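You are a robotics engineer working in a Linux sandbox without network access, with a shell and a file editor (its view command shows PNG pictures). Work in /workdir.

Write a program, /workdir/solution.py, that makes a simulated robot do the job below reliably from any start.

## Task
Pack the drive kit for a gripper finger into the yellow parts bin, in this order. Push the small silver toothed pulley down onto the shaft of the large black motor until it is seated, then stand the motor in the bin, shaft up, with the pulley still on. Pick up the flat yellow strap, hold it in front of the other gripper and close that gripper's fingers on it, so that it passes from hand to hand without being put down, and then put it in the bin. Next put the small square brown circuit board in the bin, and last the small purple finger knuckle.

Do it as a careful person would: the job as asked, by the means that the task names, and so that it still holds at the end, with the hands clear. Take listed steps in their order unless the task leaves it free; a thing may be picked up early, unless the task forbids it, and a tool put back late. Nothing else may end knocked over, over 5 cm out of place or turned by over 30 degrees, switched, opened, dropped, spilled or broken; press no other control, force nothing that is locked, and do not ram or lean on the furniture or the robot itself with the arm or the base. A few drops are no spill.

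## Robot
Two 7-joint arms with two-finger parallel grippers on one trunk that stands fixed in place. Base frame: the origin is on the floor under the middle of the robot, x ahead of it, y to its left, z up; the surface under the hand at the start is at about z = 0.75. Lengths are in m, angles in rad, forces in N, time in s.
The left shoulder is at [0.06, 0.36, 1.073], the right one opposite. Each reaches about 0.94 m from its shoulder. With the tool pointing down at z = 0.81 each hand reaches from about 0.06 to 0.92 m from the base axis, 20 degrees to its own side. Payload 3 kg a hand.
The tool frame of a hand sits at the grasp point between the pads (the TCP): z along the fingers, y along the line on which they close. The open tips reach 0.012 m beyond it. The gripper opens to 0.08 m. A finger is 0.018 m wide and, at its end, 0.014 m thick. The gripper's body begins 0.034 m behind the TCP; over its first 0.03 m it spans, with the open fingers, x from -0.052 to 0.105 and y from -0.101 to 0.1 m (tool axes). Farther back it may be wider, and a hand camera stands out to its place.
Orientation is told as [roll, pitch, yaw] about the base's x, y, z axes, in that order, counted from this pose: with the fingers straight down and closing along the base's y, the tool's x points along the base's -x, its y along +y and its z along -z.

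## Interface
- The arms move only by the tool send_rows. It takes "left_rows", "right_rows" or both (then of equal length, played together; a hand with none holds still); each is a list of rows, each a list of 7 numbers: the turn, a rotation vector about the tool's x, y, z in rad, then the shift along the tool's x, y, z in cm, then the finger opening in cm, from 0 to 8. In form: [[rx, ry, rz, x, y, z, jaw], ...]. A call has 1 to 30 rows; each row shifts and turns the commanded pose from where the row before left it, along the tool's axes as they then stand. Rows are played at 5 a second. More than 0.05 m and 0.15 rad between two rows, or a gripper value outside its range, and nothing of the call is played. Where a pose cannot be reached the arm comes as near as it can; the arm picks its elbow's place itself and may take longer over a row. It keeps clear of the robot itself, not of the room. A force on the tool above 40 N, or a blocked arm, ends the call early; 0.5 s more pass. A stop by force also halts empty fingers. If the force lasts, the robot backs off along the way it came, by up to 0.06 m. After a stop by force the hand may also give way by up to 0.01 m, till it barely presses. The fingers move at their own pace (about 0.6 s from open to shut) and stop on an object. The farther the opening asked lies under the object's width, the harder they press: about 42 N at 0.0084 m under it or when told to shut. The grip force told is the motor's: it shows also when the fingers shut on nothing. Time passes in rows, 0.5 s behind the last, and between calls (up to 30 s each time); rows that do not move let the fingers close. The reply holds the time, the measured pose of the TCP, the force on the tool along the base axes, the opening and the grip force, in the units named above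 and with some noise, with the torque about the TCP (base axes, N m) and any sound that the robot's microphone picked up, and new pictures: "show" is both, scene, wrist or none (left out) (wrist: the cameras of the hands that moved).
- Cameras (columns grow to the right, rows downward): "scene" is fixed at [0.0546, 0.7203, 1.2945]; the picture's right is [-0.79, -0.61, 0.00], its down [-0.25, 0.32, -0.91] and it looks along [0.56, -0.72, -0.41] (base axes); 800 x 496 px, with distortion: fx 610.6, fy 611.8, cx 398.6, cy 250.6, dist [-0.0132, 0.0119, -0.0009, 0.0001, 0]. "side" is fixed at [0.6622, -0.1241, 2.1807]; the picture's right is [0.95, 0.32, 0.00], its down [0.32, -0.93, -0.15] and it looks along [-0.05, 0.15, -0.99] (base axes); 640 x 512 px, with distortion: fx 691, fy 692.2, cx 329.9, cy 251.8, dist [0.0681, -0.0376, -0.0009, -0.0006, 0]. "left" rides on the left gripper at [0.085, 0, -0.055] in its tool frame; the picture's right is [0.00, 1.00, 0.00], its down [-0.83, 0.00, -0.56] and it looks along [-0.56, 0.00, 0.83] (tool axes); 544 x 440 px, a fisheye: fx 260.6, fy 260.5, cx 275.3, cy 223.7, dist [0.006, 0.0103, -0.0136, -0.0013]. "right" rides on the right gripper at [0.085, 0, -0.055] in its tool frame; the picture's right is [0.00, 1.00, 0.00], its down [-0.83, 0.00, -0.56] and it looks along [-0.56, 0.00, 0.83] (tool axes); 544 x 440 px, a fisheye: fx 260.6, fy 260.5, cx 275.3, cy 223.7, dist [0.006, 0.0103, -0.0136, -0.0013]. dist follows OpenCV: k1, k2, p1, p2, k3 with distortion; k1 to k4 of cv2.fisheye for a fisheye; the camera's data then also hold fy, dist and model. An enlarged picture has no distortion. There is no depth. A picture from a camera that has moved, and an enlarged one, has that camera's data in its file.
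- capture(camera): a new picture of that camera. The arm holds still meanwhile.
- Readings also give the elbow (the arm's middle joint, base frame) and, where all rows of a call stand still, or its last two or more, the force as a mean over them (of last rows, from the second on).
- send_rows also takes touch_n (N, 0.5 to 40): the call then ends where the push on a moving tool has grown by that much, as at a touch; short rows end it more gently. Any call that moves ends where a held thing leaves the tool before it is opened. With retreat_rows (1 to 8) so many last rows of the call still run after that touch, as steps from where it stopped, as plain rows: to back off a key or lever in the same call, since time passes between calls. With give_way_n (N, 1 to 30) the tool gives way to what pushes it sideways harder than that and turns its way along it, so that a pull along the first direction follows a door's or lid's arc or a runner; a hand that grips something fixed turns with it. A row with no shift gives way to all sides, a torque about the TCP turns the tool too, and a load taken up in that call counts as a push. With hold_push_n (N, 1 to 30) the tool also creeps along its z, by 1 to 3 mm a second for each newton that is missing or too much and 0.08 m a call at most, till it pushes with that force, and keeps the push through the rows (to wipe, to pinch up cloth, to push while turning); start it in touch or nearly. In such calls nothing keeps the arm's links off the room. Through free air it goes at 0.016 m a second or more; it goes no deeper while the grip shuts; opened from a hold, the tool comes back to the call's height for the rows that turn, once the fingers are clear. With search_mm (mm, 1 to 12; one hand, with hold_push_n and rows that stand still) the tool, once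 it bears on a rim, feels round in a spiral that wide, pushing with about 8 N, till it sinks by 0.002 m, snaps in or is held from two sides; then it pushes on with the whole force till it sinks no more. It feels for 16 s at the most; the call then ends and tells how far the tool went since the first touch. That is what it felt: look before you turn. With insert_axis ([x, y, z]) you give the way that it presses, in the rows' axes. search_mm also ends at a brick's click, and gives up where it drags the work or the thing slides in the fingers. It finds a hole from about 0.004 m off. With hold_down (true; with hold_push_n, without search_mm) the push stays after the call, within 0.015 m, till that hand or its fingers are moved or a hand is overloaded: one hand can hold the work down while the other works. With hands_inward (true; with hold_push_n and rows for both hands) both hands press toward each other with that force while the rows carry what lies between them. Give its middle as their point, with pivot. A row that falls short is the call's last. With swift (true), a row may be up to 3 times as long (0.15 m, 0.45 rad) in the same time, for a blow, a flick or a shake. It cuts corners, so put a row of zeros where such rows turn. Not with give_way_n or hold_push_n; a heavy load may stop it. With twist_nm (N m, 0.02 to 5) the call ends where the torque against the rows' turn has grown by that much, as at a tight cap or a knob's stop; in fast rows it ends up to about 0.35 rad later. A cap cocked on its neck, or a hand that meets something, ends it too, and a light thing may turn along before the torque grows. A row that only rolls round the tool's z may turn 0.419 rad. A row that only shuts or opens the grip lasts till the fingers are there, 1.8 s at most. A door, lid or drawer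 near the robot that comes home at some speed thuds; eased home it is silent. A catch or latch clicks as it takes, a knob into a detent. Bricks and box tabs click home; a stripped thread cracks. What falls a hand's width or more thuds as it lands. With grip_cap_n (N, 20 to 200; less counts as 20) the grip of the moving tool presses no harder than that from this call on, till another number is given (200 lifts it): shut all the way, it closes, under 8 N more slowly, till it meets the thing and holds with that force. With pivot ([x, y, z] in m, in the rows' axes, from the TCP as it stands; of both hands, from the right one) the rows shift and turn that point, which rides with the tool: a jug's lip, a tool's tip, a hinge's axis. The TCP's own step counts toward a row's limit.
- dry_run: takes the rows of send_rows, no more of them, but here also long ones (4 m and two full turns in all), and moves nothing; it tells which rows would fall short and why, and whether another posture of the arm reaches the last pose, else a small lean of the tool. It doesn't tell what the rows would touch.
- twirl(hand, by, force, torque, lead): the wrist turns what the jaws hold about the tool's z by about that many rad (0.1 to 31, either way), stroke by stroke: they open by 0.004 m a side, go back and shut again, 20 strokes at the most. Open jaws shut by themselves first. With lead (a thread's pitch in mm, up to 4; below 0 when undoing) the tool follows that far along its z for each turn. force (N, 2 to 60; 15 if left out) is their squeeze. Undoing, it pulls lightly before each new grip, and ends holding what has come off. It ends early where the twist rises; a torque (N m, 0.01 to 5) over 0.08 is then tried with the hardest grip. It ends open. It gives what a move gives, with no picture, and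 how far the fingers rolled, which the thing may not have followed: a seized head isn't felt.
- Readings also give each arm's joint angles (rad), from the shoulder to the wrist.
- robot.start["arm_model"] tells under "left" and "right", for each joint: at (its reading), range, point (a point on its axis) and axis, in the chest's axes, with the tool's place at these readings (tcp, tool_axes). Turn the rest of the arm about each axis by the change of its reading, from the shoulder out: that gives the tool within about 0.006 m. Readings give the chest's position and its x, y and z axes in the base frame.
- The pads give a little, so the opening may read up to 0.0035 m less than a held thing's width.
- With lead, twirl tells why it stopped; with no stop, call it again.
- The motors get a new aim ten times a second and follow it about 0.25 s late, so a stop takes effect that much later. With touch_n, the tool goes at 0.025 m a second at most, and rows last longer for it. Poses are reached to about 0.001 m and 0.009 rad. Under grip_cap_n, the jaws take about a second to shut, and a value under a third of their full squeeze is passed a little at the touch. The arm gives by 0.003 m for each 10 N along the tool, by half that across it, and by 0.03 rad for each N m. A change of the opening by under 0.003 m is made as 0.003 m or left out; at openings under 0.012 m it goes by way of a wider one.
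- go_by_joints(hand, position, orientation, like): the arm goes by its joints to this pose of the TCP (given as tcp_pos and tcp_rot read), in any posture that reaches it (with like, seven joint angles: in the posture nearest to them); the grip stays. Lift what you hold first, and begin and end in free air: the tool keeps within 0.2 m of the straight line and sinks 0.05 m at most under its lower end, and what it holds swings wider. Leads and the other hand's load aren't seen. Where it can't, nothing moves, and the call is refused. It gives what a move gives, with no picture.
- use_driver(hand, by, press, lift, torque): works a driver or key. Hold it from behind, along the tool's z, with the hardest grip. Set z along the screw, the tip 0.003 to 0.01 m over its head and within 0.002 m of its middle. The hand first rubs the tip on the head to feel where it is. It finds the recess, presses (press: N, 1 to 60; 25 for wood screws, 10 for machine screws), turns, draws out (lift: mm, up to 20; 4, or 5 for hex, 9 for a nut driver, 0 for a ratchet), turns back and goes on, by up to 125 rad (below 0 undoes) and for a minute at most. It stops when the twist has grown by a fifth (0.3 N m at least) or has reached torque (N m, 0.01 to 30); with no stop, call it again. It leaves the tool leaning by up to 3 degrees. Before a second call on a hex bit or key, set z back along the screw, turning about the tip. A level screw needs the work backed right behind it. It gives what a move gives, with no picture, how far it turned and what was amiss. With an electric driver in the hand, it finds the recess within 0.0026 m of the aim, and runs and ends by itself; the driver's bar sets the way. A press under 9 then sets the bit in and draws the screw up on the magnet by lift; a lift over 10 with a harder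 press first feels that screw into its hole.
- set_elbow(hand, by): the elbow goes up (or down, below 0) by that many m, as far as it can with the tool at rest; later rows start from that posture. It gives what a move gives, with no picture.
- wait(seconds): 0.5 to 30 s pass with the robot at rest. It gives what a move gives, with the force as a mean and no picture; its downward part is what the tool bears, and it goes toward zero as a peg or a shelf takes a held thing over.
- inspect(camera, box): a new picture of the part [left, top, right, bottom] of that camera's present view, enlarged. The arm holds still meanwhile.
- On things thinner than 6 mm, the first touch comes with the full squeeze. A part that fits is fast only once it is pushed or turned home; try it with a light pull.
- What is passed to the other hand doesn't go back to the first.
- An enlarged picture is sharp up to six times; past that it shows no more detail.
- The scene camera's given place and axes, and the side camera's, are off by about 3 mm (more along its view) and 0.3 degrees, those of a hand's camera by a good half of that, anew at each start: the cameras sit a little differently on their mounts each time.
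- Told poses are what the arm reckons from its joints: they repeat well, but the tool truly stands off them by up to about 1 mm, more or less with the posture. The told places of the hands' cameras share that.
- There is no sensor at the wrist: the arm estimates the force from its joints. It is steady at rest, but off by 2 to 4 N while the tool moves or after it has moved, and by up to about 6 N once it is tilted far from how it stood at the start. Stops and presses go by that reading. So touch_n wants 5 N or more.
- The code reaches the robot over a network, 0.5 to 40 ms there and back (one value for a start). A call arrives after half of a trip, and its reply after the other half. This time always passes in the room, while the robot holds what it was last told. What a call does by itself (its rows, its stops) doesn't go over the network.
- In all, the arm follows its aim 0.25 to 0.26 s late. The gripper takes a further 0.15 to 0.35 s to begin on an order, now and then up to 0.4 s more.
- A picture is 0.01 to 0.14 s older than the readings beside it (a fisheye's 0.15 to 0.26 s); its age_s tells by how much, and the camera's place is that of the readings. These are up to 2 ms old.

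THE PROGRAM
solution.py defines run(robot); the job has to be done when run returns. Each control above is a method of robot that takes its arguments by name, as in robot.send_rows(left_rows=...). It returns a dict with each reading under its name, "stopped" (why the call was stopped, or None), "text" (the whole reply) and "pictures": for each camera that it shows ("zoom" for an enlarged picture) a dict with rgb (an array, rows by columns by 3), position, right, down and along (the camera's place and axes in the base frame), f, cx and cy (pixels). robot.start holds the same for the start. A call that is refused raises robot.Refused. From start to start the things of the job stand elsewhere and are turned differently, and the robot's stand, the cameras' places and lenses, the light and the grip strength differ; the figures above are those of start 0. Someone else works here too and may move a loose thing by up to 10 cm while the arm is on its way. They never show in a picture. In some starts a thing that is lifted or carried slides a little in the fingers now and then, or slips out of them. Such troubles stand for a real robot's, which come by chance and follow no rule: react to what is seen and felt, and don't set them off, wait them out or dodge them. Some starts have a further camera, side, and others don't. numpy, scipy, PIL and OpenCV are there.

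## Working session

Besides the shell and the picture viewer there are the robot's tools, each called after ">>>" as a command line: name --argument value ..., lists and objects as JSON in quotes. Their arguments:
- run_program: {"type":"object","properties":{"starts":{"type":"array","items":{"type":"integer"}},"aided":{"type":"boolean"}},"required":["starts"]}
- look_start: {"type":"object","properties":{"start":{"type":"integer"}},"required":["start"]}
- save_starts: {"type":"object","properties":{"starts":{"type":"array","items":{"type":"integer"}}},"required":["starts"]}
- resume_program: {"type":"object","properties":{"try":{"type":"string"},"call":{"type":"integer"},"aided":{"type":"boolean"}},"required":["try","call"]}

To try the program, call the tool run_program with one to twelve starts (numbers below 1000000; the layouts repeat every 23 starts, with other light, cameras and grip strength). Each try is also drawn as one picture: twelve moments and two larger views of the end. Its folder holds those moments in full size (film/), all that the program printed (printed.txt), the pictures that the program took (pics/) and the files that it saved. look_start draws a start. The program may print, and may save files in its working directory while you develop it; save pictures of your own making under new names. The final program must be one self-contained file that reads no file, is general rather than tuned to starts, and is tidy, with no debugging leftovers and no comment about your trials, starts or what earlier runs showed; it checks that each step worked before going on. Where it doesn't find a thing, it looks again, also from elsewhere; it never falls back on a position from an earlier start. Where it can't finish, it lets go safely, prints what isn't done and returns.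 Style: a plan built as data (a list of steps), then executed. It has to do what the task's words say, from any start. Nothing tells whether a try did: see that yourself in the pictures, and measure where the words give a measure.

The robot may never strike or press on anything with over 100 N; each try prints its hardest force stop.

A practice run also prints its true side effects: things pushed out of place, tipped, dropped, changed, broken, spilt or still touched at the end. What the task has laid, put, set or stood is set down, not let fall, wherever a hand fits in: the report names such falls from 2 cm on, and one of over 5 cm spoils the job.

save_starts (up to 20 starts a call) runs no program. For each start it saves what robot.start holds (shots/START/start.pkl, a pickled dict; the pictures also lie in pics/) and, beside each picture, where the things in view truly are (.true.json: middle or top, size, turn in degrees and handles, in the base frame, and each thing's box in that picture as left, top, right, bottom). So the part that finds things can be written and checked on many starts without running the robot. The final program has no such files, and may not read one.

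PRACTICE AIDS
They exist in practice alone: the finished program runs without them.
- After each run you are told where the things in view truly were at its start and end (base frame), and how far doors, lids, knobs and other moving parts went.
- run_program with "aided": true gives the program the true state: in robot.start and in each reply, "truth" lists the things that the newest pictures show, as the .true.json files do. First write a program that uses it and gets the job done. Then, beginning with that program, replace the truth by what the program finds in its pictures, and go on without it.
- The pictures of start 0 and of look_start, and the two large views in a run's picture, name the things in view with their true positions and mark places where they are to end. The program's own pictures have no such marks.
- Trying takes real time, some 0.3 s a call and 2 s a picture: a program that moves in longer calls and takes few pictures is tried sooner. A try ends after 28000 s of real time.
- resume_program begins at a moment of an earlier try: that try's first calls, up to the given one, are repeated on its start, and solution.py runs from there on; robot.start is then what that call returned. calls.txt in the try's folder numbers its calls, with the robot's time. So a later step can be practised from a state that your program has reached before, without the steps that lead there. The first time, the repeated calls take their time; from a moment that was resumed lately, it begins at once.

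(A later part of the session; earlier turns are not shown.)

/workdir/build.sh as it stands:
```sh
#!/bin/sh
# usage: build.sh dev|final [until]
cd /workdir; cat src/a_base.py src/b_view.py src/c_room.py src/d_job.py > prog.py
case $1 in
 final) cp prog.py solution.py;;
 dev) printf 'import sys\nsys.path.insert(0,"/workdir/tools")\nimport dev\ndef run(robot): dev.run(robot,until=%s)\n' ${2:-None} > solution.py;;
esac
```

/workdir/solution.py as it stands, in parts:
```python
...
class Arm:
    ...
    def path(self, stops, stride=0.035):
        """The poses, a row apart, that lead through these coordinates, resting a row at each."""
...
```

>>> run_program --starts '[220,221,222,223,224,225,226,227,228,229]' --aided false

```text
start 220: the program ran to its end; ended at 460 s after 231 calls; force stops 0; side effects: none; picture: runs/030_start220/film.png
truly, at the start (base frame, m): large stepper motor shaft middle [0.583, -0.01, 0.809], turned to -0.0 degrees (shut 0.0, open 360.0); large stepper motor middle [0.58, -0.007, 0.775], turned 140.0 degrees; spares bin top [0.649, 0.207, 0.754], turned 163.0 degrees; yellow motor strap middle [0.517, -0.212, 0.752], turned -26.0 degrees; parts bin middle [0.649, 0.207, 0.812], turned 163.0 degrees; brown prototype board middle [0.661, -0.169, 0.752], turned -25.0 degrees; small purple finger knuckle middle [0.409, 0.401, 0.756], turned -62.0 degrees; boom signal wire middle [0.685, -0.333, 0.98]; boom servo wire middle [0.697, -0.338, 0.966]; boom forearm middle [0.667, -0.408, 1.056], turned to 0.0 degrees (shut 0.0, open 25.0); camera head middle [0.793, -0.264, 1.034], turned to 0.0 degrees (shut 0.0, open 40.0); boom video cable middle [0.731, -0.344, 0.98]; camera head lead middle [0.776, -0.312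, 1.01]; lens focus ring middle [0.822, -0.227, 1.041], turned to 0.0 degrees (shut 0.0, open 120.0); boom upper link middle [0.662, -0.439, 0.987], turned to -0.0 degrees (shut 0.0, open 20.0); toothed pulley middle [0.63, -0.1, 0.758], turned 90.0 degrees
truly, at the end (base frame, m): large stepper motor shaft middle [0.629, 0.225, 0.813], turned to -0.1 degrees (shut 0.0, open 360.0); large stepper motor middle [0.63, 0.23, 0.779], turned 73.0 degrees; spares bin top [0.649, 0.207, 0.754], turned 163.0 degrees; yellow motor strap middle [0.676, 0.267, 0.756], turned 162.0 degrees; parts bin middle [0.649, 0.207, 0.812], turned 163.0 degrees; brown prototype board middle [0.694, 0.248, 0.759], turned -112.0 degrees; small purple finger knuckle middle [0.705, 0.247, 0.768], turned 165.0 degrees; bottle cap middle [0.46, -0.7, 0.966], turned 90.0 degrees; boom forearm middle [0.667, -0.408, 1.056], turned to 0.0 degrees (shut 0.0, open 25.0); boom upper link middle [0.662, -0.439, 0.987], turned to -0.0 degrees (shut 0.0, open 20.0); water bottle middle [0.46, -0.7, 0.854], turned 90.0 degrees; boom signal wire middle [0.685, -0.333, 0.98]; boom servo wire middle [0.697, -0.338, 0.966]; boom video cable middle [0.731, -0.344, 0.98]; press lever middle [0.766, 0.53, 1.031], turned to -0.0 degrees (shut 0.0, open 125.0)
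truly, parts that move: large stepper motor shaft turns from 0 (shut) to 360 (open) degrees: -0 at the start, -0.1 to -0 on the way, -0.1 at the end; boom forearm turns from 0 (shut) to 25 (open) degrees: 0 at the start, 0 to 0 on the way, 0 at the end; camera head turns from 0 (shut) to 40 (open) degrees: 0 at the start, 0 to 0 on the way, 0 at the end; lens focus ring turns from 0 (shut) to 120 (open) degrees: 0 at the start, 0 to 0 on the way, 0 at the end; boom upper link turns from 0 (shut) to 20 (open) degrees: -0 at the start, -0 to -0 on the way, -0 at the end; press lever turns from 0 (shut) to 125 (open) degrees: -0 at the start, -0 to -0 on the way, -0 at the end; press ram slides from 0 (shut) to 34 (open) mm: 0 at the start, 0 to 0 on the way, 0 at the end; boom turntable turns from 0 (shut) to 20 (open) degrees: -0 at the start, -0 to -0 on the way, -0 at the end
done: survey the bench
done: slide the pulley onto the motor's shaft
done: press the pulley home
done: stand the motor in the bin
done: pass the strap from hand to hand
done: put the strap in the bin
done: put the circuit board in the bin
done: put the knuckle in the bin

start 221: the program ran to its end; ended at 460 s after 234 calls; force stops 0; side effects: none; picture: runs/030_start221/film.png
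truly, at the start (base frame, m): large stepper motor shaft middle [0.646, -0.359, 0.809], turned to -0.0 degrees (shut 0.0, open 360.0); large stepper motor middle [0.643, -0.356, 0.775], turned 136.0 degrees; spares bin top [0.756, 0.159, 0.754], turned -92.0 degrees; yellow motor strap middle [0.613, -0.225, 0.752], turned -88.0 degrees; parts bin middle [0.756, 0.159, 0.812], turned -92.0 degrees; brown prototype board middle [0.464, -0.111, 0.752], turned 116.0 degrees; small purple finger knuckle middle [0.652, 0.015, 0.756], turned 113.0 degrees; boom forearm middle [0.717, -0.458, 1.056], turned to 0.0 degrees (shut 0.0, open 25.0); boom signal wire middle [0.735, -0.383, 0.98]; black cable clip middle [0.585, -0.054, 0.755], turned 63.0 degrees; boom servo wire middle [0.747, -0.388, 0.966]; boom upper link middle [0.712, -0.489, 0.987], turned to -0.0 degrees (shut 0.0, open 20.0); boom video cable middle [0.781, -0.394, 0.98]; press lever middle [0.816, 0.48, 1.031], turned to -0.0 degrees (shut 0.0, open 125.0); toothed pulley middle [0.68, -0.15, 0.758], turned 90.0 degrees; camera head lead middle [0.826, -0.362, 1.01]
truly, at the end (base frame, m): large stepper motor shaft middle [0.746, 0.184, 0.813], turned to 0.0 degrees (shut 0.0, open 360.0); large stepper motor middle [0.746, 0.189, 0.779], turned 89.0 degrees; spares bin top [0.756, 0.159, 0.754], turned -92.0 degrees; yellow motor strap middle [0.692, 0.152, 0.756], turned -90.0 degrees; parts bin middle [0.756, 0.159, 0.812], turned -92.0 degrees; brown prototype board middle [0.698, 0.122, 0.76], turned -10.0 degrees; small purple finger knuckle middle [0.694, 0.117, 0.768], turned -88.0 degrees; bottle cap middle [0.51, -0.75, 0.966], turned 90.0 degrees; boom forearm middle [0.717, -0.458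, 1.056], turned to 0.0 degrees (shut 0.0, open 25.0); boom upper link middle [0.712, -0.489, 0.987], turned to -0.0 degrees (shut 0.0, open 20.0); boom signal wire middle [0.735, -0.383, 0.98]; water bottle middle [0.51, -0.75, 0.854], turned 90.0 degrees; boom servo wire middle [0.747, -0.388, 0.966]
truly, parts that move: large stepper motor shaft turns from 0 (shut) to 360 (open) degrees: -0 at the start, -0 to -0 on the way, 0 at the end; boom forearm turns from 0 (shut) to 25 (open) degrees: 0 at the start, 0 to 0 on the way, 0 at the end; boom upper link turns from 0 (shut) to 20 (open) degrees: -0 at the start, -0 to -0 on the way, -0 at the end; press lever turns from 0 (shut) to 125 (open) degrees: -0 at the start, -0 to -0 on the way, -0 at the end; camera head turns from 0 (shut) to 40 (open) degrees: 0 at the start, 0 to 0 on the way, 0 at the end; lens focus ring turns from 0 (shut) to 120 (open) degrees: 0 at the start, 0 to 0 on the way, 0 at the end; boom turntable turns from 0 (shut) to 20 (open) degrees: -0 at the start, -0 to -0 on the way, -0 at the end; press ram slides from 0 (shut) to 34 (open) mm: 0 at the start, 0 to 0 on the way, 0 at the end
done: survey the bench
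done: slide the pulley onto the motor's shaft
done: press the pulley home
done: stand the motor in the bin
done: pass the strap from hand to hand
done: put the strap in the bin
done: put the circuit board in the bin
done: put the knuckle in the bin

start 222: the program ran to its end; ended at 474 s after 262 calls; force stops 0; side effects: none; picture: runs/030_start222/film.png
truly, at the start (base frame, m): large stepper motor shaft middle [0.578, -0.16, 0.809], turned to -0.0 degrees (shut 0.0, open 360.0); large stepper motor middle [0.578, -0.155, 0.775], turned 91.0 degrees; spares bin top [0.651, 0.06, 0.754], turned -19.0 degrees; yellow motor strap middle [0.47, -0.176, 0.752], turned -5.0 degrees; parts bin middle [0.651, 0.06, 0.812], turned -19.0 degrees; brown prototype board middle [0.537, -0.234, 0.752], turned -48.0 degrees; small purple finger knuckle middle [0.571, 0.354, 0.756], turned 36.0 degrees; boom signal wire middle [0.685, -0.383, 0.98]; camera head middle [0.793, -0.313, 1.034], turned to 0.0 degrees (shut 0.0, open 40.0); boom servo wire middle [0.697, -0.388, 0.966]; boom forearm middle [0.667, -0.458, 1.056], turned to 0.0 degrees (shut 0.0, open 25.0); camera head lead middle [0.776, -0.362, 1.01]; boom video cable middle [0.731, -0.394, 0.98]; lens focus ring middle [0.822, -0.277, 1.041], turned to 0.0 degrees (shut 0.0, open 120.0); boom upper link middle [0.662, -0.489, 0.987], turned to -0.0 degrees (shut 0.0, open 20.0); boom turntable middle [0.707, -0.399, 0.852], turned to -0.0 degrees (shut 0.0, open 20.0)
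truly, at the end (base frame, m): large stepper motor shaft middle [0.634, 0.054, 0.813], turned to -0.1 degrees (shut 0.0, open 360.0); large stepper motor middle [0.638, 0.052, 0.779], turned -19.0 degrees; spares bin top [0.651, 0.06, 0.754], turned -19.0 degrees; yellow motor strap middle [0.646, -0.004, 0.756], turned 162.0 degrees; parts bin middle [0.651, 0.06, 0.812], turned -19.0 degrees; brown prototype board middle [0.67, -0.009, 0.758], turned -21.0 degrees; small purple finger knuckle middle [0.674, -0.011, 0.766], turned 156.0 degrees; boom forearm middle [0.667, -0.458, 1.056], turned to 0.0 degrees (shut 0.0, open 25.0); bottle cap middle [0.46, -0.75, 0.966], turned 90.0 degrees; boom upper link middle [0.662, -0.489, 0.987], turned to -0.0 degrees (shut 0.0, open 20.0); boom signal wire middle [0.685, -0.383, 0.98]; boom servo wire middle [0.697, -0.388, 0.966]; boom video cable middle [0.731, -0.394, 0.98]; water bottle middle [0.46, -0.75, 0.854], turned 90.0 degrees; press lever middle [0.766, 0.48, 1.031], turned to -0.0 degrees (shut 0.0, open 125.0)
truly, parts that move: large stepper motor shaft turns from 0 (shut) to 360 (open) degrees: -0 at the start, -0.1 to -0 on the way, -0.1 at the end; camera head turns from 0 (shut) to 40 (open) degrees: 0 at the start, 0 to 0 on the way, 0 at the end; boom forearm turns from 0 (shut) to 25 (open) degrees: 0 at the start, 0 to 0 on the way, 0 at the end; lens focus ring turns from 0 (shut) to 120 (open) degrees: 0 at the start, 0 to 0 on the way, 0 at the end; boom upper link turns from 0 (shut) to 20 (open) degrees: -0 at the start, -0 to -0 on the way, -0 at the end; boom turntable turns from 0 (shut) to 20 (open) degrees: -0 at the start, -0 to -0 on the way, -0 at the end; press lever turns from 0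 (shut) to 125 (open) degrees: -0 at the start, -0 to -0 on the way, -0 at the end; press ram slides from 0 (shut) to 34 (open) mm: 0 at the start, 0 to 0 on the way, 0 at the end
done: survey the bench
slide the pulley onto the motor's shaft: the fingers missed the motor
done: slide the pulley onto the motor's shaft
done: press the pulley home
done: stand the motor in the bin
done: pass the strap from hand to hand
done: put the strap in the bin
done: put the circuit board in the bin
done: put the knuckle in the bin

start 223: the program ran to its end; ended at 571 s after 300 calls; force stops 1, the hardest at 46 N; side effects: none; picture: runs/030_start223/film.png
truly, at the start (base frame, m): large stepper motor shaft middle [0.614, -0.302, 0.809], turned to -0.0 degrees (shut 0.0, open 360.0); large stepper motor middle [0.618, -0.3, 0.775], turned 33.0 degrees; spares bin top [0.683, 0.166, 0.754], turned 67.0 degrees; yellow motor strap middle [0.565, -0.166, 0.752], turned 100.0 degrees; parts bin middle [0.683, 0.166, 0.812], turned 67.0 degrees; brown prototype board middle [0.547, -0.055, 0.752], turned -51.0 degrees; small purple finger knuckle middle [0.445, -0.017, 0.756], turned -125.0 degrees; boom forearm middle [0.667, -0.458, 1.056], turned to 0.0 degrees (shut 0.0, open 25.0); boom signal wire middle [0.685, -0.383, 0.98]; boom upper link middle [0.662, -0.489, 0.987], turned to -0.0 degrees (shut 0.0, open 20.0); boom servo wire middle [0.697, -0.388, 0.966]; boom video cable middle [0.731, -0.394, 0.98]; camera head lead middle [0.776, -0.362, 1.01]; camera head middle [0.793, -0.314, 1.034], turned to 0.0 degrees (shut 0.0, open 40.0); lens focus ring middle [0.822, -0.277, 1.041], turned to 0.0 degrees (shut 0.0, open 120.0); black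 cable clip middle [0.484, -0.094, 0.755], turned 63.0 degrees
truly, at the end (base frame, m): large stepper motor shaft middle [0.689, 0.138, 0.813], turned to 0.0 degrees (shut 0.0, open 360.0); large stepper motor middle [0.691, 0.142, 0.779], turned 67.0 degrees; spares bin top [0.683, 0.166, 0.754], turned 67.0 degrees; yellow motor strap middle [0.748, 0.152, 0.756], turned -112.0 degrees; parts bin middle [0.683, 0.166, 0.812], turned 67.0 degrees; brown prototype board middle [0.759, 0.168, 0.76], turned 156.0 degrees; small purple finger knuckle middle [0.749, 0.175, 0.768], turned -113.0 degrees; boom forearm middle [0.667, -0.458, 1.056], turned to 0.0 degrees (shut 0.0, open 25.0); bottle cap middle [0.46, -0.75, 0.966], turned 90.0 degrees; boom upper link middle [0.662, -0.489, 0.987], turned to -0.0 degrees (shut 0.0, open 20.0); boom signal wire middle [0.685, -0.383, 0.98]; boom servo wire middle [0.697, -0.388, 0.966]; boom video cable middle [0.731, -0.394, 0.98]; water bottle middle [0.46, -0.75, 0.854], turned 90.0 degrees; press lever middle [0.766, 0.48, 1.031], turned to -0.0 degrees (shut 0.0, open 125.0)
truly, parts that move: large stepper motor shaft turns from 0 (shut) to 360 (open) degrees: -0 at the start, -0 to -0 on the way, 0 at the end; boom forearm turns from 0 (shut) to 25 (open) degrees: 0 at the start, 0 to 0 on the way, 0 at the end; boom upper link turns from 0 (shut) to 20 (open) degrees: -0 at the start, -0 to -0 on the way, -0 at the end; camera head turns from 0 (shut) to 40 (open) degrees: 0 at the start, 0 to 0 on the way, 0 at the end; lens focus ring turns from 0 (shut) to 120 (open) degrees: 0 at the start, 0 to 0 on the way, 0 at the end; press lever turns from 0 (shut) to 125 (open) degrees: -0 at the start, -0 to -0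 on the way, -0 at the end; boom turntable turns from 0 (shut) to 20 (open) degrees: -0 at the start, -0 to -0 on the way, -0 at the end; press ram slides from 0 (shut) to 34 (open) mm: 0 at the start, 0 to 0 on the way, 0 at the end
done: survey the bench
done: slide the pulley onto the motor's shaft
done: press the pulley home
done: stand the motor in the bin
pass the strap from hand to hand: the right hand did not get where it should: stopped in row 6 (right hand): the force on the tool passed its limit at 46 N (the readings are from after the stop) (hand on the other arm); the commanded pose is now the measured one
done: pass the strap from hand to hand
done: put the strap in the bin
put the circuit board in the bin: the fingers missed the board
done: put the circuit board in the bin
done: put the knuckle in the bin

start 224: the program ran to its end; ended at 407 s after 212 calls; force stops 0; side effects: none; picture: runs/030_start224/film.png
truly, at the start (base frame, m): large stepper motor shaft middle [0.709, -0.078, 0.809], turned to 0.0 degrees (shut 0.0, open 360.0); large stepper motor middle [0.712, -0.081, 0.775], turned -48.0 degrees; spares bin top [0.665, 0.126, 0.754], turned -2.0 degrees; yellow motor strap middle [0.595, -0.13, 0.752], turned 30.0 degrees; parts bin middle [0.665, 0.126, 0.812], turned -2.0 degrees; brown prototype board middle [0.51, -0.064, 0.752], turned 166.0 degrees; small purple finger knuckle middle [0.428, 0.037, 0.756], turned 15.0 degrees; boom forearm middle [0.667, -0.358, 1.056], turned to 0.0 degrees (shut 0.0, open 25.0); boom signal wire middle [0.685, -0.283, 0.98]; boom servo wire middle [0.697, -0.288, 0.966]; camera head middle [0.793, -0.214, 1.034], turned to 0.0 degrees (shut 0.0, open 40.0);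 camera head lead middle [0.776, -0.262, 1.01]; boom video cable middle [0.731, -0.294, 0.98]; lens focus ring middle [0.822, -0.177, 1.041], turned to 0.0 degrees (shut 0.0, open 120.0); boom upper link middle [0.662, -0.389, 0.987], turned to -0.0 degrees (shut 0.0, open 20.0); boom turntable middle [0.707, -0.299, 0.852], turned to -0.0 degrees (shut 0.0, open 20.0)
truly, at the end (base frame, m): large stepper motor shaft middle [0.64, 0.114, 0.813], turned to -0.0 degrees (shut 0.0, open 360.0); large stepper motor middle [0.645, 0.114, 0.779], turned -2.0 degrees; spares bin top [0.665, 0.126, 0.754], turned -2.0 degrees; yellow motor strap middle [0.677, 0.065, 0.756], turned 0.0 degrees; parts bin middle [0.665, 0.126, 0.812], turned -2.0 degrees; brown prototype board middle [0.696, 0.06, 0.76], turned 89.0 degrees; small purple finger knuckle middle [0.693, 0.071, 0.768], turned -179.0 degrees; bottle cap middle [0.46, -0.65, 0.966], turned 90.0 degrees; boom forearm middle [0.667, -0.358, 1.056], turned to -0.5 degrees (shut 0.0, open 25.0); boom upper link middle [0.662, -0.389, 0.987], turned to -0.0 degrees (shut 0.0, open 20.0); water bottle middle [0.46, -0.65, 0.854], turned 90.0 degrees; boom signal wire middle [0.685, -0.283, 0.981]; boom servo wire middle [0.697, -0.288, 0.967]; boom video cable middle [0.731, -0.294, 0.981]
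truly, parts that move: large stepper motor shaft turns from 0 (shut) to 360 (open) degrees: 0 at the start, 0 to 0 on the way, -0 at the end; boom forearm turns from 0 (shut) to 25 (open) degrees: 0 at the start, -0.5 to 0 on the way, -0.5 at the end; camera head turns from 0 (shut) to 40 (open) degrees: 0 at the start, -0.1 to 0 on the way, -0.1 at the end; lens focus ring turns from 0 (shut) to 120 (open) degrees: 0 at the start, 0 to 0 on the way, 0 at the end; boom upper link turns from 0 (shut) to 20 (open) degrees: -0 at the start, -0 to -0 on the way, -0 at the end; boom turntable turns from 0 (shut) to 20 (open) degrees: -0 at the start, -0 to -0 on the way, -0 at the end; press lever turns from 0 (shut) to 125 (open) degrees: -0 at the start, -0 to -0 on the way, -0 at the end; press ram slides from 0 (shut) to 34 (open) mm: 0 at the start, 0 to 0 on the way, 0 at the end
done: survey the bench
done: slide the pulley onto the motor's shaft
done: press the pulley home
done: stand the motor in the bin
done: pass the strap from hand to hand
done: put the strap in the bin
done: put the circuit board in the bin
done: put the knuckle in the bin

start 225: the program ran to its end; ended at 511 s after 249 calls; force stops 0; side effects: none; picture: runs/030_start225/film.png
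truly, at the start (base frame, m): large stepper motor shaft middle [0.411, -0.077, 0.809], turned to 0.0 degrees (shut 0.0, open 360.0); large stepper motor middle [0.413, -0.073, 0.775], turned 66.0 degrees; spares bin top [0.657, 0.046, 0.754], turned -55.0 degrees; yellow motor strap middle [0.572, -0.17, 0.752], turned -114.0 degrees; parts bin middle [0.657, 0.046, 0.812], turned -55.0 degrees; brown prototype board middle [0.596, -0.372, 0.752], turned -127.0 degrees; small purple finger knuckle middle [0.663, 0.294, 0.756], turned 174.0 degrees; boom forearm middle [0.667, -0.458, 1.056], turned to 0.0 degrees (shut 0.0, open 25.0); boom signal wire middle [0.685, -0.383, 0.98]; boom servo wire middle [0.697, -0.388, 0.966]; boom video cable middle [0.731, -0.394, 0.98]; camera head middle [0.793, -0.314, 1.034], turned to 0.0 degrees (shut 0.0, open 40.0); boom upper link middle [0.662, -0.489, 0.987], turned to -0.0 degrees (shut 0.0, open 20.0); camera head lead middle [0.776, -0.362, 1.01]; lens focus ring middle [0.822, -0.277, 1.041], turned to 0.0 degrees (shut 0.0, open 120.0); press lever middle [0.766, 0.48, 1.031], turned to -0.0 degrees (shut 0.0, open 125.0)
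truly, at the end (base frame, m): large stepper motor shaft middle [0.633, 0.058, 0.813], turned to 0.0 degrees (shut 0.0, open 360.0); large stepper motor middle [0.629, 0.055, 0.779], turned -145.0 degrees; spares bin top [0.657, 0.046, 0.754], turned -55.0 degrees; yellow motor strap middle [0.609, -0.002, 0.756], turned 126.0 degrees; parts bin middle [0.657, 0.046, 0.812], turned -55.0 degrees; brown prototype board middle [0.633, -0.008, 0.76], turned -140.0 degrees; small purple finger knuckle middle [0.616, -0.011, 0.768], turned -59.0 degrees; boom forearm middle [0.667, -0.458, 1.056], turned to 0.0 degrees (shut 0.0, open 25.0); bottle cap middle [0.46, -0.75, 0.966], turned 90.0 degrees; boom upper link middle [0.662, -0.489, 0.987], turned to -0.0 degrees (shut 0.0, open 20.0); boom signal wire middle [0.685, -0.383, 0.98]; boom servo wire middle [0.697, -0.388, 0.966]; boom video cable middle [0.731, -0.394, 0.98]; water bottle middle [0.46, -0.75, 0.854], turned 90.0 degrees; press lever middle [0.766, 0.48, 1.031], turned to -0.0 degrees (shut 0.0, open 125.0)
truly, parts that move: large stepper motor shaft turns from 0 (shut) to 360 (open) degrees: 0 at the start, 0 to 0 on the way, 0 at the end; boom forearm turns from 0 (shut) to 25 (open) degrees: 0 at the start, 0 to 0 on the way, 0 at the end; camera head turns from 0 (shut) to 40 (open) degrees: 0 at the start, 0 to 0 on the way, 0 at the end; boom upper link turns from 0 (shut) to 20 (open) degrees: -0 at the start, -0 to -0 on the way, -0 at the end; lens focus ring turns from 0 (shut) to 120 (open) degrees: 0 at the start, 0 to 0 on the way, 0 at the end; press lever turns from 0 (shut) to 125 (open) degrees: -0 at the start, -0 to -0 on the way, -0 at the end; press ram slides from 0 (shut)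 to 34 (open) mm: 0 at the start, 0 to 0 on the way, 0 at the end; boom turntable turns from 0 (shut) to 20 (open) degrees: -0 at the start, -0 to -0 on the way, -0 at the end
done: survey the bench
done: slide the pulley onto the motor's shaft
done: press the pulley home
done: stand the motor in the bin
done: pass the strap from hand to hand
done: put the strap in the bin
done: put the circuit board in the bin
done: put the knuckle in the bin

start 226: the program ran to its end; ended at 625 s after 334 calls; force stops 0; side effects: none; picture: runs/030_start226/film.png
truly, at the start (base frame, m): large stepper motor shaft middle [0.514, -0.27, 0.809], turned to 0.0 degrees (shut 0.0, open 360.0); large stepper motor middle [0.514, -0.274, 0.775], turned -96.0 degrees; spares bin top [0.749, 0.189, 0.754], turned -90.0 degrees; yellow motor strap middle [0.68, -0.174, 0.752], turned 87.0 degrees; parts bin middle [0.749, 0.189, 0.812], turned -90.0 degrees; brown prototype board middle [0.752, -0.073, 0.752], turned 71.0 degrees; small purple finger knuckle middle [0.703, -0.017, 0.756], turned 170.0 degrees; boom forearm middle [0.767, -0.458, 1.056], turned to 0.0 degrees (shut 0.0, open 25.0); boom signal wire middle [0.785, -0.383, 0.98]; boom servo wire middle [0.797, -0.388, 0.966]; boom upper link middle [0.762, -0.489, 0.987], turned to -0.0 degrees (shut 0.0, open 20.0); boom video cable middle [0.831, -0.394, 0.98]; black cable clip middle [0.584, -0.006, 0.755], turned 63.0 degrees
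truly, at the end (base frame, m): large stepper motor shaft middle [0.741, 0.221, 0.813], turned to 0.1 degrees (shut 0.0, open 360.0); large stepper motor middle [0.745, 0.221, 0.779], turned 0.0 degrees; spares bin top [0.749, 0.189, 0.754], turned -90.0 degrees; yellow motor strap middle [0.688, 0.177, 0.756], turned 92.0 degrees; parts bin middle [0.749, 0.189, 0.812], turned -90.0 degrees; brown prototype board middle [0.692, 0.15, 0.76], turned -5.0 degrees; small purple finger knuckle middle [0.686, 0.145, 0.768], turned -91.0 degrees; bottle cap middle [0.56, -0.75, 0.966], turned 90.0 degrees; boom forearm middle [0.767, -0.458, 1.056], turned to 0.0 degrees (shut 0.0, open 25.0); boom upper link middle [0.762, -0.489, 0.987], turned to -0.0 degrees (shut 0.0, open 20.0)
truly, parts that move: large stepper motor shaft turns from 0 (shut) to 360 (open) degrees: 0 at the start, 0 to 0.1 on the way, 0.1 at the end; boom forearm turns from 0 (shut) to 25 (open) degrees: 0 at the start, 0 to 0 on the way, 0 at the end; boom upper link turns from 0 (shut) to 20 (open) degrees: -0 at the start, -0 to -0 on the way, -0 at the end; press lever turns from 0 (shut) to 125 (open) degrees: -0 at the start, -0 to -0 on the way, -0 at the end; camera head turns from 0 (shut) to 40 (open) degrees: 0 at the start, 0 to 0 on the way, 0 at the end; lens focus ring turns from 0 (shut) to 120 (open) degrees: 0 at the start, 0 to 0 on the way, 0 at the end; boom turntable turns from 0 (shut) to 20 (open) degrees: -0 at the start, -0 to -0 on the way, -0 at the end; press ram slides from 0 (shut) to 34 (open) mm: 0 at the start, 0 to 0 on the way, 0 at the end
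done: survey the bench
done: slide the pulley onto the motor's shaft
done: press the pulley home
done: stand the motor in the bin
done: pass the strap from hand to hand
done: put the strap in the bin
put the circuit board in the bin: the fingers missed the board
done: put the circuit board in the bin
put the knuckle in the bin: found no way to get at the knuckle
done: put the knuckle in the bin

start 227: the program ran to its end; ended at 381 s after 206 calls; force stops 0; side effects: none; picture: runs/030_start227/film.png
truly, at the start (base frame, m): large stepper motor shaft middle [0.511, -0.196, 0.809], turned to 0.0 degrees (shut 0.0, open 360.0); large stepper motor middle [0.514, -0.199, 0.775], turned -45.0 degrees; spares bin top [0.704, 0.177, 0.754], turned -137.0 degrees; yellow motor strap middle [0.574, -0.09, 0.752], turned 158.0 degrees; parts bin middle [0.704, 0.177, 0.812], turned -137.0 degrees; brown prototype board middle [0.447, 0.013, 0.752], turned 75.0 degrees; small purple finger knuckle middle [0.598, -0.003, 0.756], turned -179.0 degrees; boom forearm middle [0.717, -0.358, 1.056], turned to 0.0 degrees (shut 0.0, open 25.0); boom signal wire middle [0.735, -0.283, 0.98]; boom servo wire middle [0.747, -0.288, 0.966]; boom upper link middle [0.712, -0.389, 0.987], turned to -0.0 degrees (shut 0.0, open 20.0); boom video cable middle [0.781, -0.294, 0.98]; camera head lead middle [0.826, -0.262, 1.01]; camera head middle [0.843, -0.213, 1.034], turned to 0.0 degrees (shut 0.0, open 40.0); lens focus ring middle [0.872, -0.177, 1.041], turned to 0.0 degrees (shut 0.0, open 120.0); boom turntable middle [0.757, -0.299, 0.852], turned to -0.0 degrees (shut 0.0, open 20.0)
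truly, at the end (base frame, m): large stepper motor shaft middle [0.712, 0.2, 0.813], turned to 0.0 degrees (shut 0.0, open 360.0); large stepper motor middle [0.716, 0.203, 0.779], turned 43.0 degrees; spares bin top [0.704, 0.177, 0.754], turned -137.0 degrees; yellow motor strap middle [0.652, 0.211, 0.756], turned 44.0 degrees; parts bin middle [0.704, 0.177, 0.812], turned -137.0 degrees; brown prototype board middle [0.633, 0.199, 0.76], turned 127.0 degrees; small purple finger knuckle middle [0.64, 0.187, 0.768], turned 43.0 degrees; bottle cap middle [0.51, -0.65, 0.966], turned 90.0 degrees; water bottle middle [0.51, -0.65, 0.854], turned 90.0 degrees; boom forearm middle [0.717, -0.358, 1.056], turned to 0.0 degrees (shut 0.0, open 25.0); boom upper link middle [0.712, -0.389, 0.987], turned to -0.0 degrees (shut 0.0, open 20.0)
truly, parts that move: large stepper motor shaft turns from 0 (shut) to 360 (open) degrees: 0 at the start, 0 to 0 on the way, 0 at the end; boom forearm turns from 0 (shut) to 25 (open) degrees: 0 at the start, 0 to 0 on the way, 0 at the end; boom upper link turns from 0 (shut) to 20 (open) degrees: -0 at the start, -0 to -0 on the way, -0 at the end; camera head turns from 0 (shut) to 40 (open) degrees: 0 at the start, 0 to 0 on the way, 0 at the end; lens focus ring turns from 0 (shut) to 120 (open) degrees: 0 at the start, 0 to 0 on the way, 0 at the end; boom turntable turns from 0 (shut) to 20 (open) degrees: -0 at the start, -0 to -0 on the way, 0 at the end; press lever turns from 0 (shut) to 125 (open) degrees: -0 at the start, -0 to -0 on the way, -0 at the end; press ram slides from 0 (shut) to 34 (open) mm: 0 at the start, 0 to 0 on the way, 0 at the end
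done: survey the bench
done: slide the pulley onto the motor's shaft
done: press the pulley home
done: stand the motor in the bin
done: pass the strap from hand to hand
done: put the strap in the bin
done: put the circuit board in the bin
done: put the knuckle in the bin

start 228: the program ran to its end; ended at 468 s after 268 calls; force stops 0; side effects: none; picture: runs/030_start228/film.png
truly, at the start (base frame, m): large stepper motor shaft middle [0.586, -0.031, 0.809], turned to -0.0 degrees (shut 0.0, open 360.0); large stepper motor middle [0.582, -0.03, 0.775], turned 171.0 degrees; spares bin top [0.657, 0.176, 0.754], turned -72.0 degrees; yellow motor strap middle [0.649, -0.151, 0.752], turned -6.0 degrees; parts bin middle [0.657, 0.176, 0.812], turned -72.0 degrees; brown prototype board middle [0.5, -0.224, 0.752], turned 137.0 degrees; small purple finger knuckle middle [0.492, 0.374, 0.756], turned -48.0 degrees; boom forearm middle [0.667, -0.408, 1.056], turned to 0.0 degrees (shut 0.0, open 25.0); boom signal wire middle [0.685, -0.333, 0.98]; boom servo wire middle [0.697, -0.338, 0.966]; camera head middle [0.793, -0.263, 1.034], turned to 0.0 degrees (shut 0.0, open 40.0); boom video cable middle [0.731, -0.344, 0.98]; camera head lead middle [0.776, -0.312, 1.01]; lens focus ring middle [0.822, -0.227, 1.041], turned to 0.0 degrees (shut 0.0, open 120.0); boom upper link middle [0.662, -0.439, 0.987], turned to -0.0 degrees (shut 0.0, open 20.0); press lever middle [0.766, 0.53, 1.031], turned to -0.0 degrees (shut 0.0, open 125.0)
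truly, at the end (base frame, m): large stepper motor shaft middle [0.634, 0.204, 0.813], turned to 0.0 degrees (shut 0.0, open 360.0); large stepper motor middle [0.63, 0.203, 0.779], turned -162.0 degrees; spares bin top [0.657, 0.176, 0.754], turned -72.0 degrees; yellow motor strap middle [0.594, 0.154, 0.756], turned -74.0 degrees; parts bin middle [0.657, 0.176, 0.812], turned -72.0 degrees; brown prototype board middle [0.619, 0.131, 0.759], turned -153.0 degrees; small purple finger knuckle middle [0.61, 0.125, 0.768], turned 105.0 degrees; bottle cap middle [0.46, -0.7, 0.966], turned 90.0 degrees; boom forearm middle [0.667, -0.408, 1.056], turned to 0.0 degrees (shut 0.0, open 25.0); boom upper link middle [0.662, -0.439, 0.987], turned to -0.0 degrees (shut 0.0, open 20.0); water bottle middle [0.46, -0.7, 0.854], turned 90.0 degrees; boom signal wire middle [0.685, -0.333, 0.98]; boom servo wire middle [0.697, -0.338, 0.966]; boom video cable middle [0.731, -0.344, 0.98]; press lever middle [0.766, 0.53, 1.031], turned to -0.0 degrees (shut 0.0, open 125.0)
truly, parts that move: large stepper motor shaft turns from 0 (shut) to 360 (open) degrees: -0 at the start, -0 to -0 on the way, 0 at the end; boom forearm turns from 0 (shut) to 25 (open) degrees: 0 at the start, 0 to 0 on the way, 0 at the end; camera head turns from 0 (shut) to 40 (open) degrees: 0 at the start, 0 to 0 on the way, 0 at the end; lens focus ring turns from 0 (shut) to 120 (open) degrees: 0 at the start, 0 to 0 on the way, 0 at the end; boom upper link turns from 0 (shut) to 20 (open) degrees: -0 at the start, -0 to -0 on the way, -0 at the end; press lever turns from 0 (shut) to 125 (open) degrees: -0 at the start, -0 to -0 on the way, -0 at the end; boom turntable turns from 0 (shut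) to 20 (open) degrees: -0 at the start, -0 to -0 on the way, -0 at the end; press ram slides from 0 (shut) to 34 (open) mm: 0 at the start, 0 to 0 on the way, 0 at the end
done: survey the bench
done: slide the pulley onto the motor's shaft
done: press the pulley home
stand the motor in the bin: the motor slipped out of the left hand
done: stand the motor in the bin
done: pass the strap from hand to hand
done: put the strap in the bin
done: put the circuit board in the bin
done: put the knuckle in the bin

start 229: the program ran to its end; ended at 447 s after 227 calls; force stops 0; side effects: none; picture: runs/030_start229/film.png
truly, at the start (base frame, m): large stepper motor shaft middle [0.609, 0.05, 0.809], turned to 0.0 degrees (shut 0.0, open 360.0); large stepper motor middle [0.613, 0.051, 0.775], turned 9.0 degrees; spares bin top [0.745, 0.125, 0.754], turned 2.0 degrees; yellow motor strap middle [0.561, -0.23, 0.752], turned -100.0 degrees; parts bin middle [0.745, 0.125, 0.812], turned 2.0 degrees; brown prototype board middle [0.454, 0.084, 0.752], turned 74.0 degrees; small purple finger knuckle middle [0.398, 0.303, 0.756], turned -90.0 degrees; boom signal wire middle [0.685, -0.283, 0.98]; boom forearm middle [0.667, -0.358, 1.056], turned to 0.0 degrees (shut 0.0, open 25.0); boom servo wire middle [0.697, -0.288, 0.966]; boom upper link middle [0.662, -0.389, 0.987], turned to -0.0 degrees (shut 0.0, open 20.0); boom video cable middle [0.731, -0.294, 0.98]; camera head lead middle [0.776, -0.262, 1.01]; press lever middle [0.766, 0.58, 1.031], turned to -0.0 degrees (shut 0.0, open 125.0); camera head middle [0.793, -0.214, 1.034], turned to 0.0 degrees (shut 0.0, open 40.0); lens focus ring middle [0.822, -0.177, 1.041], turned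 to 0.0 degrees (shut 0.0, open 120.0)
truly, at the end (base frame, m): large stepper motor shaft middle [0.725, 0.112, 0.813], turned to -0.0 degrees (shut 0.0, open 360.0); large stepper motor middle [0.73, 0.112, 0.779], turned 2.0 degrees; spares bin top [0.745, 0.125, 0.754], turned 2.0 degrees; yellow motor strap middle [0.762, 0.064, 0.756], turned 7.0 degrees; parts bin middle [0.745, 0.125, 0.812], turned 2.0 degrees; brown prototype board middle [0.785, 0.063, 0.76], turned -93.0 degrees; small purple finger knuckle middle [0.784, 0.073, 0.768], turned -178.0 degrees; bottle cap middle [0.46, -0.65, 0.966], turned 90.0 degrees; boom forearm middle [0.667, -0.359, 1.056], turned to 0.0 degrees (shut 0.0, open 25.0); boom upper link middle [0.662, -0.389, 0.987], turned to -0.0 degrees (shut 0.0, open 20.0); water bottle middle [0.46, -0.65, 0.854], turned 90.0 degrees; boom signal wire middle [0.685, -0.283, 0.98]; boom servo wire middle [0.697, -0.288, 0.966]; boom video cable middle [0.731, -0.294, 0.98]
truly, parts that move: large stepper motor shaft turns from 0 (shut) to 360 (open) degrees: 0 at the start, 0 to 0 on the way, -0 at the end; boom forearm turns from 0 (shut) to 25 (open) degrees: 0 at the start, 0 to 0 on the way, 0 at the end; boom upper link turns from 0 (shut) to 20 (open) degrees: -0 at the start, -0 to -0 on the way, -0 at the end; press lever turns from 0 (shut) to 125 (open) degrees: -0 at the start, -0 to -0 on the way, -0 at the end; camera head turns from 0 (shut) to 40 (open) degrees: 0 at the start, 0 to 0 on the way, 0 at the end; lens focus ring turns from 0 (shut) to 120 (open) degrees: 0 at the start, 0 to 0 on the way, 0 at the end; press ram slides from 0 (shut) to 34 (open) mm: 0 at the start, 0 to 0 on the way, 0 at the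 end; boom turntable turns from 0 (shut) to 20 (open) degrees: -0 at the start, -0 to 0.3 on the way, 0.3 at the end
done: survey the bench
done: slide the pulley onto the motor's shaft
done: press the pulley home
done: stand the motor in the bin
done: pass the strap from hand to hand
done: put the strap in the bin
done: put the circuit board in the bin
done: put the knuckle in the bin
```

```bash
cd /workdir && cp solution.py v/good_030.py && ./build.sh dev 5 && echo '{"watch":[224,229],"drop_from":100000,"drop":{},"pre":{}}' > v/dev.json && ./build.sh dev && ls runs/030_start223/film; python - <<'EOF'
from PIL import Image, ImageDraw
import glob,os
tiles=[]
for s in range(220,230):
    fs=sorted(glob.glob(f'/workdir/runs/030_start{s}/pics/*.png'),key=lambda f:int(os.path.basename(f).split('_')[0]))
    im=Image.open(fs[-1]).convert('RGB').crop((112,0,432,300)).resize((256,240)); ImageDraw.Draw(im).text((3,3),f'{s} {os.path.basename(fs[-1])}',fill='white'); tiles.append(im)
W=Image.new('RGB',(256*5,480))
for i,t in enumerate(tiles): W.paste(t,(256*(i%5),240*(i//5)))
W.save('/workdir/v/ends030.png')
EOF
```

```text
00_0s.png
01_25s.png
02_61s.png
03_83s.png
04_109s.png
05_161s.png
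06_194s.png
07_246s.png
08_316s.png
09_402s.png
10_484s.png
11_571s.png
```

View /workdir/v/ends030.png

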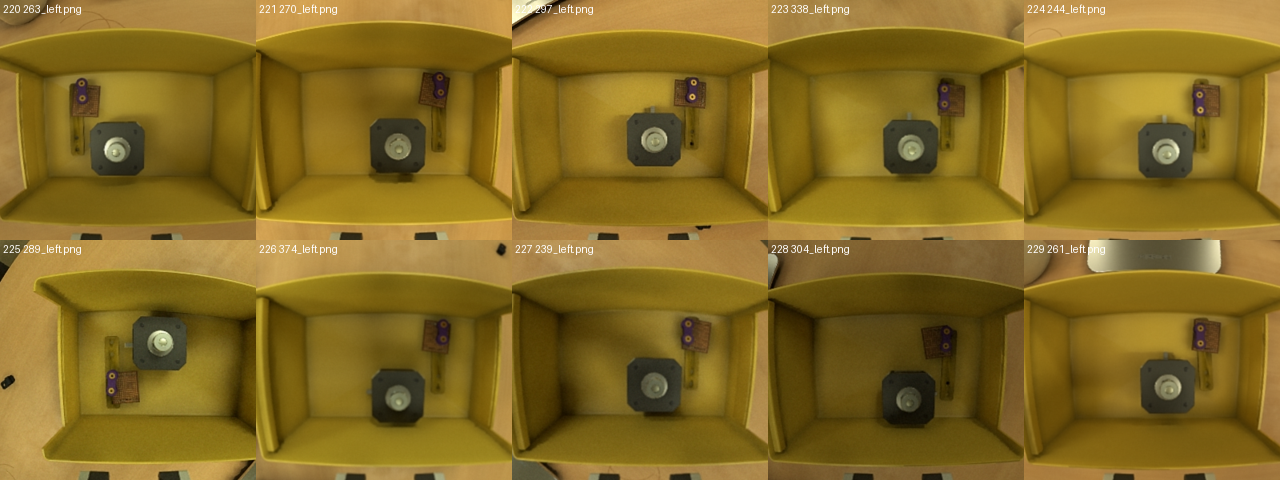

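>>> run_program --starts '[223,224,229]' --aided true

```text
start 223: the program ran to its end; ended at 372 s after 205 calls; force stops 0; side effects: none; picture: runs/031_start223/film.png
truly, at the start (base frame, m): large stepper motor shaft middle [0.614, -0.302, 0.809], turned to -0.0 degrees (shut 0.0, open 360.0); large stepper motor middle [0.618, -0.3, 0.775], turned 33.0 degrees; spares bin top [0.683, 0.166, 0.754], turned 67.0 degrees; yellow motor strap middle [0.565, -0.166, 0.752], turned 100.0 degrees; parts bin middle [0.683, 0.166, 0.812], turned 67.0 degrees; brown prototype board middle [0.547, -0.055, 0.752], turned -51.0 degrees; small purple finger knuckle middle [0.445, -0.017, 0.756], turned -125.0 degrees; boom forearm middle [0.667, -0.458, 1.056], turned to 0.0 degrees (shut 0.0, open 25.0); boom signal wire middle [0.685, -0.383, 0.98]; boom upper link middle [0.662, -0.489, 0.987], turned to -0.0 degrees (shut 0.0, open 20.0); boom servo wire middle [0.697, -0.388, 0.966]; boom video cable middle [0.731, -0.394, 0.98]; camera head lead middle [0.776, -0.362, 1.01]; camera head middle [0.793, -0.314, 1.034], turned to 0.0 degrees (shut 0.0, open 40.0); lens focus ring middle [0.822, -0.277, 1.041], turned to 0.0 degrees (shut 0.0, open 120.0); black cable clip middle [0.484, -0.094, 0.755], turned 63.0 degrees
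truly, at the end (base frame, m): large stepper motor shaft middle [0.686, 0.136, 0.813], turned to -0.0 degrees (shut 0.0, open 360.0); large stepper motor middle [0.682, 0.138, 0.779], turned 157.0 degrees; spares bin top [0.683, 0.166, 0.754], turned 67.0 degrees; yellow motor strap middle [0.75, 0.148, 0.756], turned -106.0 degrees; parts bin middle [0.683, 0.166, 0.812], turned 67.0 degrees; brown prototype board middle [0.761, 0.183, 0.759], turned -34.0 degrees; small purple finger knuckle middle [0.751, 0.161, 0.768], turned -115.0 degrees; boom forearm middle [0.667, -0.458, 1.056], turned to 0.0 degrees (shut 0.0, open 25.0); boom upper link middle [0.662, -0.489, 0.987], turned to -0.0 degrees (shut 0.0, open 20.0); bottle cap middle [0.46, -0.75, 0.966], turned 90.0 degrees; boom signal wire middle [0.685, -0.383, 0.98]; boom servo wire middle [0.697, -0.388, 0.966]; boom video cable middle [0.731, -0.394, 0.98]; water bottle middle [0.46, -0.75, 0.854], turned 90.0 degrees; press lever middle [0.766, 0.48, 1.031], turned to -0.0 degrees (shut 0.0, open 125.0)
truly, parts that move: large stepper motor shaft turns from 0 (shut) to 360 (open) degrees: -0 at the start, -0 to -0 on the way, -0 at the end; boom forearm turns from 0 (shut) to 25 (open) degrees: 0 at the start, 0 to 0 on the way, 0 at the end; boom upper link turns from 0 (shut) to 20 (open) degrees: -0 at the start, -0 to -0 on the way, -0 at the end; camera head turns from 0 (shut) to 40 (open) degrees: 0 at the start, 0 to 0 on the way, 0 at the end; lens focus ring turns from 0 (shut) to 120 (open) degrees: 0 at the start, 0 to 0 on the way, 0 at the end; press lever turns from 0 (shut) to 125 (open) degrees: -0 at the start, -0 to -0 on the way, -0 at the end; boom turntable turns from 0 (shut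) to 20 (open) degrees: -0 at the start, -0 to -0 on the way, -0 at the end; press ram slides from 0 (shut) to 34 (open) mm: 0 at the start, 0 to 0 on the way, 0 at the end
#82 SHIFT motor False 0.4
#205 sim 372s real 477s cpu 64s 308MB

start 224: the program ran to its end; ended at 400 s after 249 calls; force stops 0; side effects: none; picture: runs/031_start224/film.png
truly, at the start (base frame, m): large stepper motor shaft middle [0.709, -0.078, 0.809], turned to 0.0 degrees (shut 0.0, open 360.0); large stepper motor middle [0.712, -0.081, 0.775], turned -48.0 degrees; spares bin top [0.665, 0.126, 0.754], turned -2.0 degrees; yellow motor strap middle [0.595, -0.13, 0.752], turned 30.0 degrees; parts bin middle [0.665, 0.126, 0.812], turned -2.0 degrees; brown prototype board middle [0.51, -0.064, 0.752], turned 166.0 degrees; small purple finger knuckle middle [0.428, 0.037, 0.756], turned 15.0 degrees; boom forearm middle [0.667, -0.358, 1.056], turned to 0.0 degrees (shut 0.0, open 25.0); boom signal wire middle [0.685, -0.283, 0.98]; boom servo wire middle [0.697, -0.288, 0.966]; camera head middle [0.793, -0.214, 1.034], turned to 0.0 degrees (shut 0.0, open 40.0); camera head lead middle [0.776, -0.262, 1.01]; boom video cable middle [0.731, -0.294, 0.98]; lens focus ring middle [0.822, -0.177, 1.041], turned to 0.0 degrees (shut 0.0, open 120.0); boom upper link middle [0.662, -0.389, 0.987], turned to -0.0 degrees (shut 0.0, open 20.0); boom turntable middle [0.707, -0.299, 0.852], turned to -0.0 degrees (shut 0.0, open 20.0)
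truly, at the end (base frame, m): large stepper motor shaft middle [0.642, 0.114, 0.813], turned to 0.0 degrees (shut 0.0, open 360.0); large stepper motor middle [0.637, 0.114, 0.779], turned 178.0 degrees; spares bin top [0.665, 0.126, 0.754], turned -2.0 degrees; yellow motor strap middle [0.676, 0.063, 0.756], turned -1.0 degrees; parts bin middle [0.665, 0.126, 0.812], turned -2.0 degrees; brown prototype board middle [0.704, 0.066, 0.76], turned 85.0 degrees; small purple finger knuckle middle [0.707, 0.069, 0.768], turned 172.0 degrees; bottle cap middle [0.46, -0.65, 0.966], turned 90.0 degrees; boom forearm middle [0.667, -0.358, 1.056], turned to 0.0 degrees (shut 0.0, open 25.0); boom upper link middle [0.662, -0.389, 0.987], turned to -0.0 degrees (shut 0.0, open 20.0); water bottle middle [0.46, -0.65, 0.854], turned 90.0 degrees; boom signal wire middle [0.685, -0.283, 0.98]; boom servo wire middle [0.697, -0.288, 0.966]; boom video cable middle [0.731, -0.294, 0.98]
truly, parts that move: large stepper motor shaft turns from 0 (shut) to 360 (open) degrees: 0 at the start, 0 to 0 on the way, 0 at the end; boom forearm turns from 0 (shut) to 25 (open) degrees: 0 at the start, 0 to 0 on the way, 0 at the end; camera head turns from 0 (shut) to 40 (open) degrees: 0 at the start, 0 to 0 on the way, 0 at the end; lens focus ring turns from 0 (shut) to 120 (open) degrees: 0 at the start, 0 to 0 on the way, 0 at the end; boom upper link turns from 0 (shut) to 20 (open) degrees: -0 at the start, -0 to -0 on the way, -0 at the end; boom turntable turns from 0 (shut) to 20 (open) degrees: -0 at the start, -0 to -0 on the way, -0 at the end; press lever turns from 0 (shut) to 125 (open) degrees: -0 at the start, -0 to -0 on the way, -0 at the end
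#58 SHIFT pulley True inf
#206 knuckle is at [0.707, 0.069, 0.768] 172.0 0 was [0.69, 0.064, 0.784]
#211 sim 400s real 524s cpu 58s 323MB

start 229: the program ran to its end; ended at 419 s after 263 calls; force stops 0; side effects: yellow motor strap was let fall 2 cm into its place; picture: runs/031_start229/film.png
truly, at the start (base frame, m): large stepper motor shaft middle [0.609, 0.05, 0.809], turned to 0.0 degrees (shut 0.0, open 360.0); large stepper motor middle [0.613, 0.051, 0.775], turned 9.0 degrees; spares bin top [0.745, 0.125, 0.754], turned 2.0 degrees; yellow motor strap middle [0.561, -0.23, 0.752], turned -100.0 degrees; parts bin middle [0.745, 0.125, 0.812], turned 2.0 degrees; brown prototype board middle [0.454, 0.084, 0.752], turned 74.0 degrees; small purple finger knuckle middle [0.398, 0.303, 0.756], turned -90.0 degrees; boom signal wire middle [0.685, -0.283, 0.98]; boom forearm middle [0.667, -0.358, 1.056], turned to 0.0 degrees (shut 0.0, open 25.0); boom servo wire middle [0.697, -0.288, 0.966]; boom upper link middle [0.662, -0.389, 0.987], turned to -0.0 degrees (shut 0.0, open 20.0); boom video cable middle [0.731, -0.294, 0.98]; camera head lead middle [0.776, -0.262, 1.01]; press lever middle [0.766, 0.58, 1.031], turned to -0.0 degrees (shut 0.0, open 125.0); camera head middle [0.793, -0.214, 1.034], turned to 0.0 degrees (shut 0.0, open 40.0); lens focus ring middle [0.822, -0.177, 1.041], turned to 0.0 degrees (shut 0.0, open 120.0)
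truly, at the end (base frame, m): large stepper motor shaft middle [0.734, 0.112, 0.813], turned to 0.0 degrees (shut 0.0, open 360.0); large stepper motor middle [0.738, 0.112, 0.779], turned 1.0 degrees; spares bin top [0.745, 0.125, 0.754], turned 2.0 degrees; yellow motor strap middle [0.765, 0.064, 0.756], turned 2.0 degrees; parts bin middle [0.745, 0.125, 0.812], turned 2.0 degrees; brown prototype board middle [0.791, 0.067, 0.758], turned -2.0 degrees; small purple finger knuckle middle [0.792, 0.065, 0.766], turned -176.0 degrees; bottle cap middle [0.46, -0.65, 0.966], turned 90.0 degrees; boom forearm middle [0.667, -0.358, 1.056], turned to 0.0 degrees (shut 0.0, open 25.0); boom upper link middle [0.662, -0.389, 0.987], turned to -0.0 degrees (shut 0.0, open 20.0); water bottle middle [0.46, -0.65, 0.854], turned 90.0 degrees; boom signal wire middle [0.685, -0.283, 0.98]; boom servo wire middle [0.697, -0.288, 0.966]; boom video cable middle [0.731, -0.294, 0.98]
truly, parts that move: large stepper motor shaft turns from 0 (shut) to 360 (open) degrees: 0 at the start, 0 to 0 on the way, 0 at the end; boom forearm turns from 0 (shut) to 25 (open) degrees: 0 at the start, 0 to 0 on the way, 0 at the end; boom upper link turns from 0 (shut) to 20 (open) degrees: -0 at the start, -0 to -0 on the way, -0 at the end; press lever turns from 0 (shut) to 125 (open) degrees: -0 at the start, -0 to -0 on the way, -0 at the end; camera head turns from 0 (shut) to 40 (open) degrees: 0 at the start, 0 to 0 on the way, 0 at the end; lens focus ring turns from 0 (shut) to 120 (open) degrees: 0 at the start, 0 to 0 on the way, 0 at the end; boom turntable turns from 0 (shut) to 20 (open) degrees: -0 at the start, -0 to -0 on the way, -0 at the end; parts scale tare button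 slides from 0 (shut) to 2 (open) mm: -0 at the start, -0 to -0 on the way, -0 at the end
#125 SHIFT strap True 3.7
#171 SHIFT board False 0.1
#225 sim 419s real 536s cpu 70s 314MB
```

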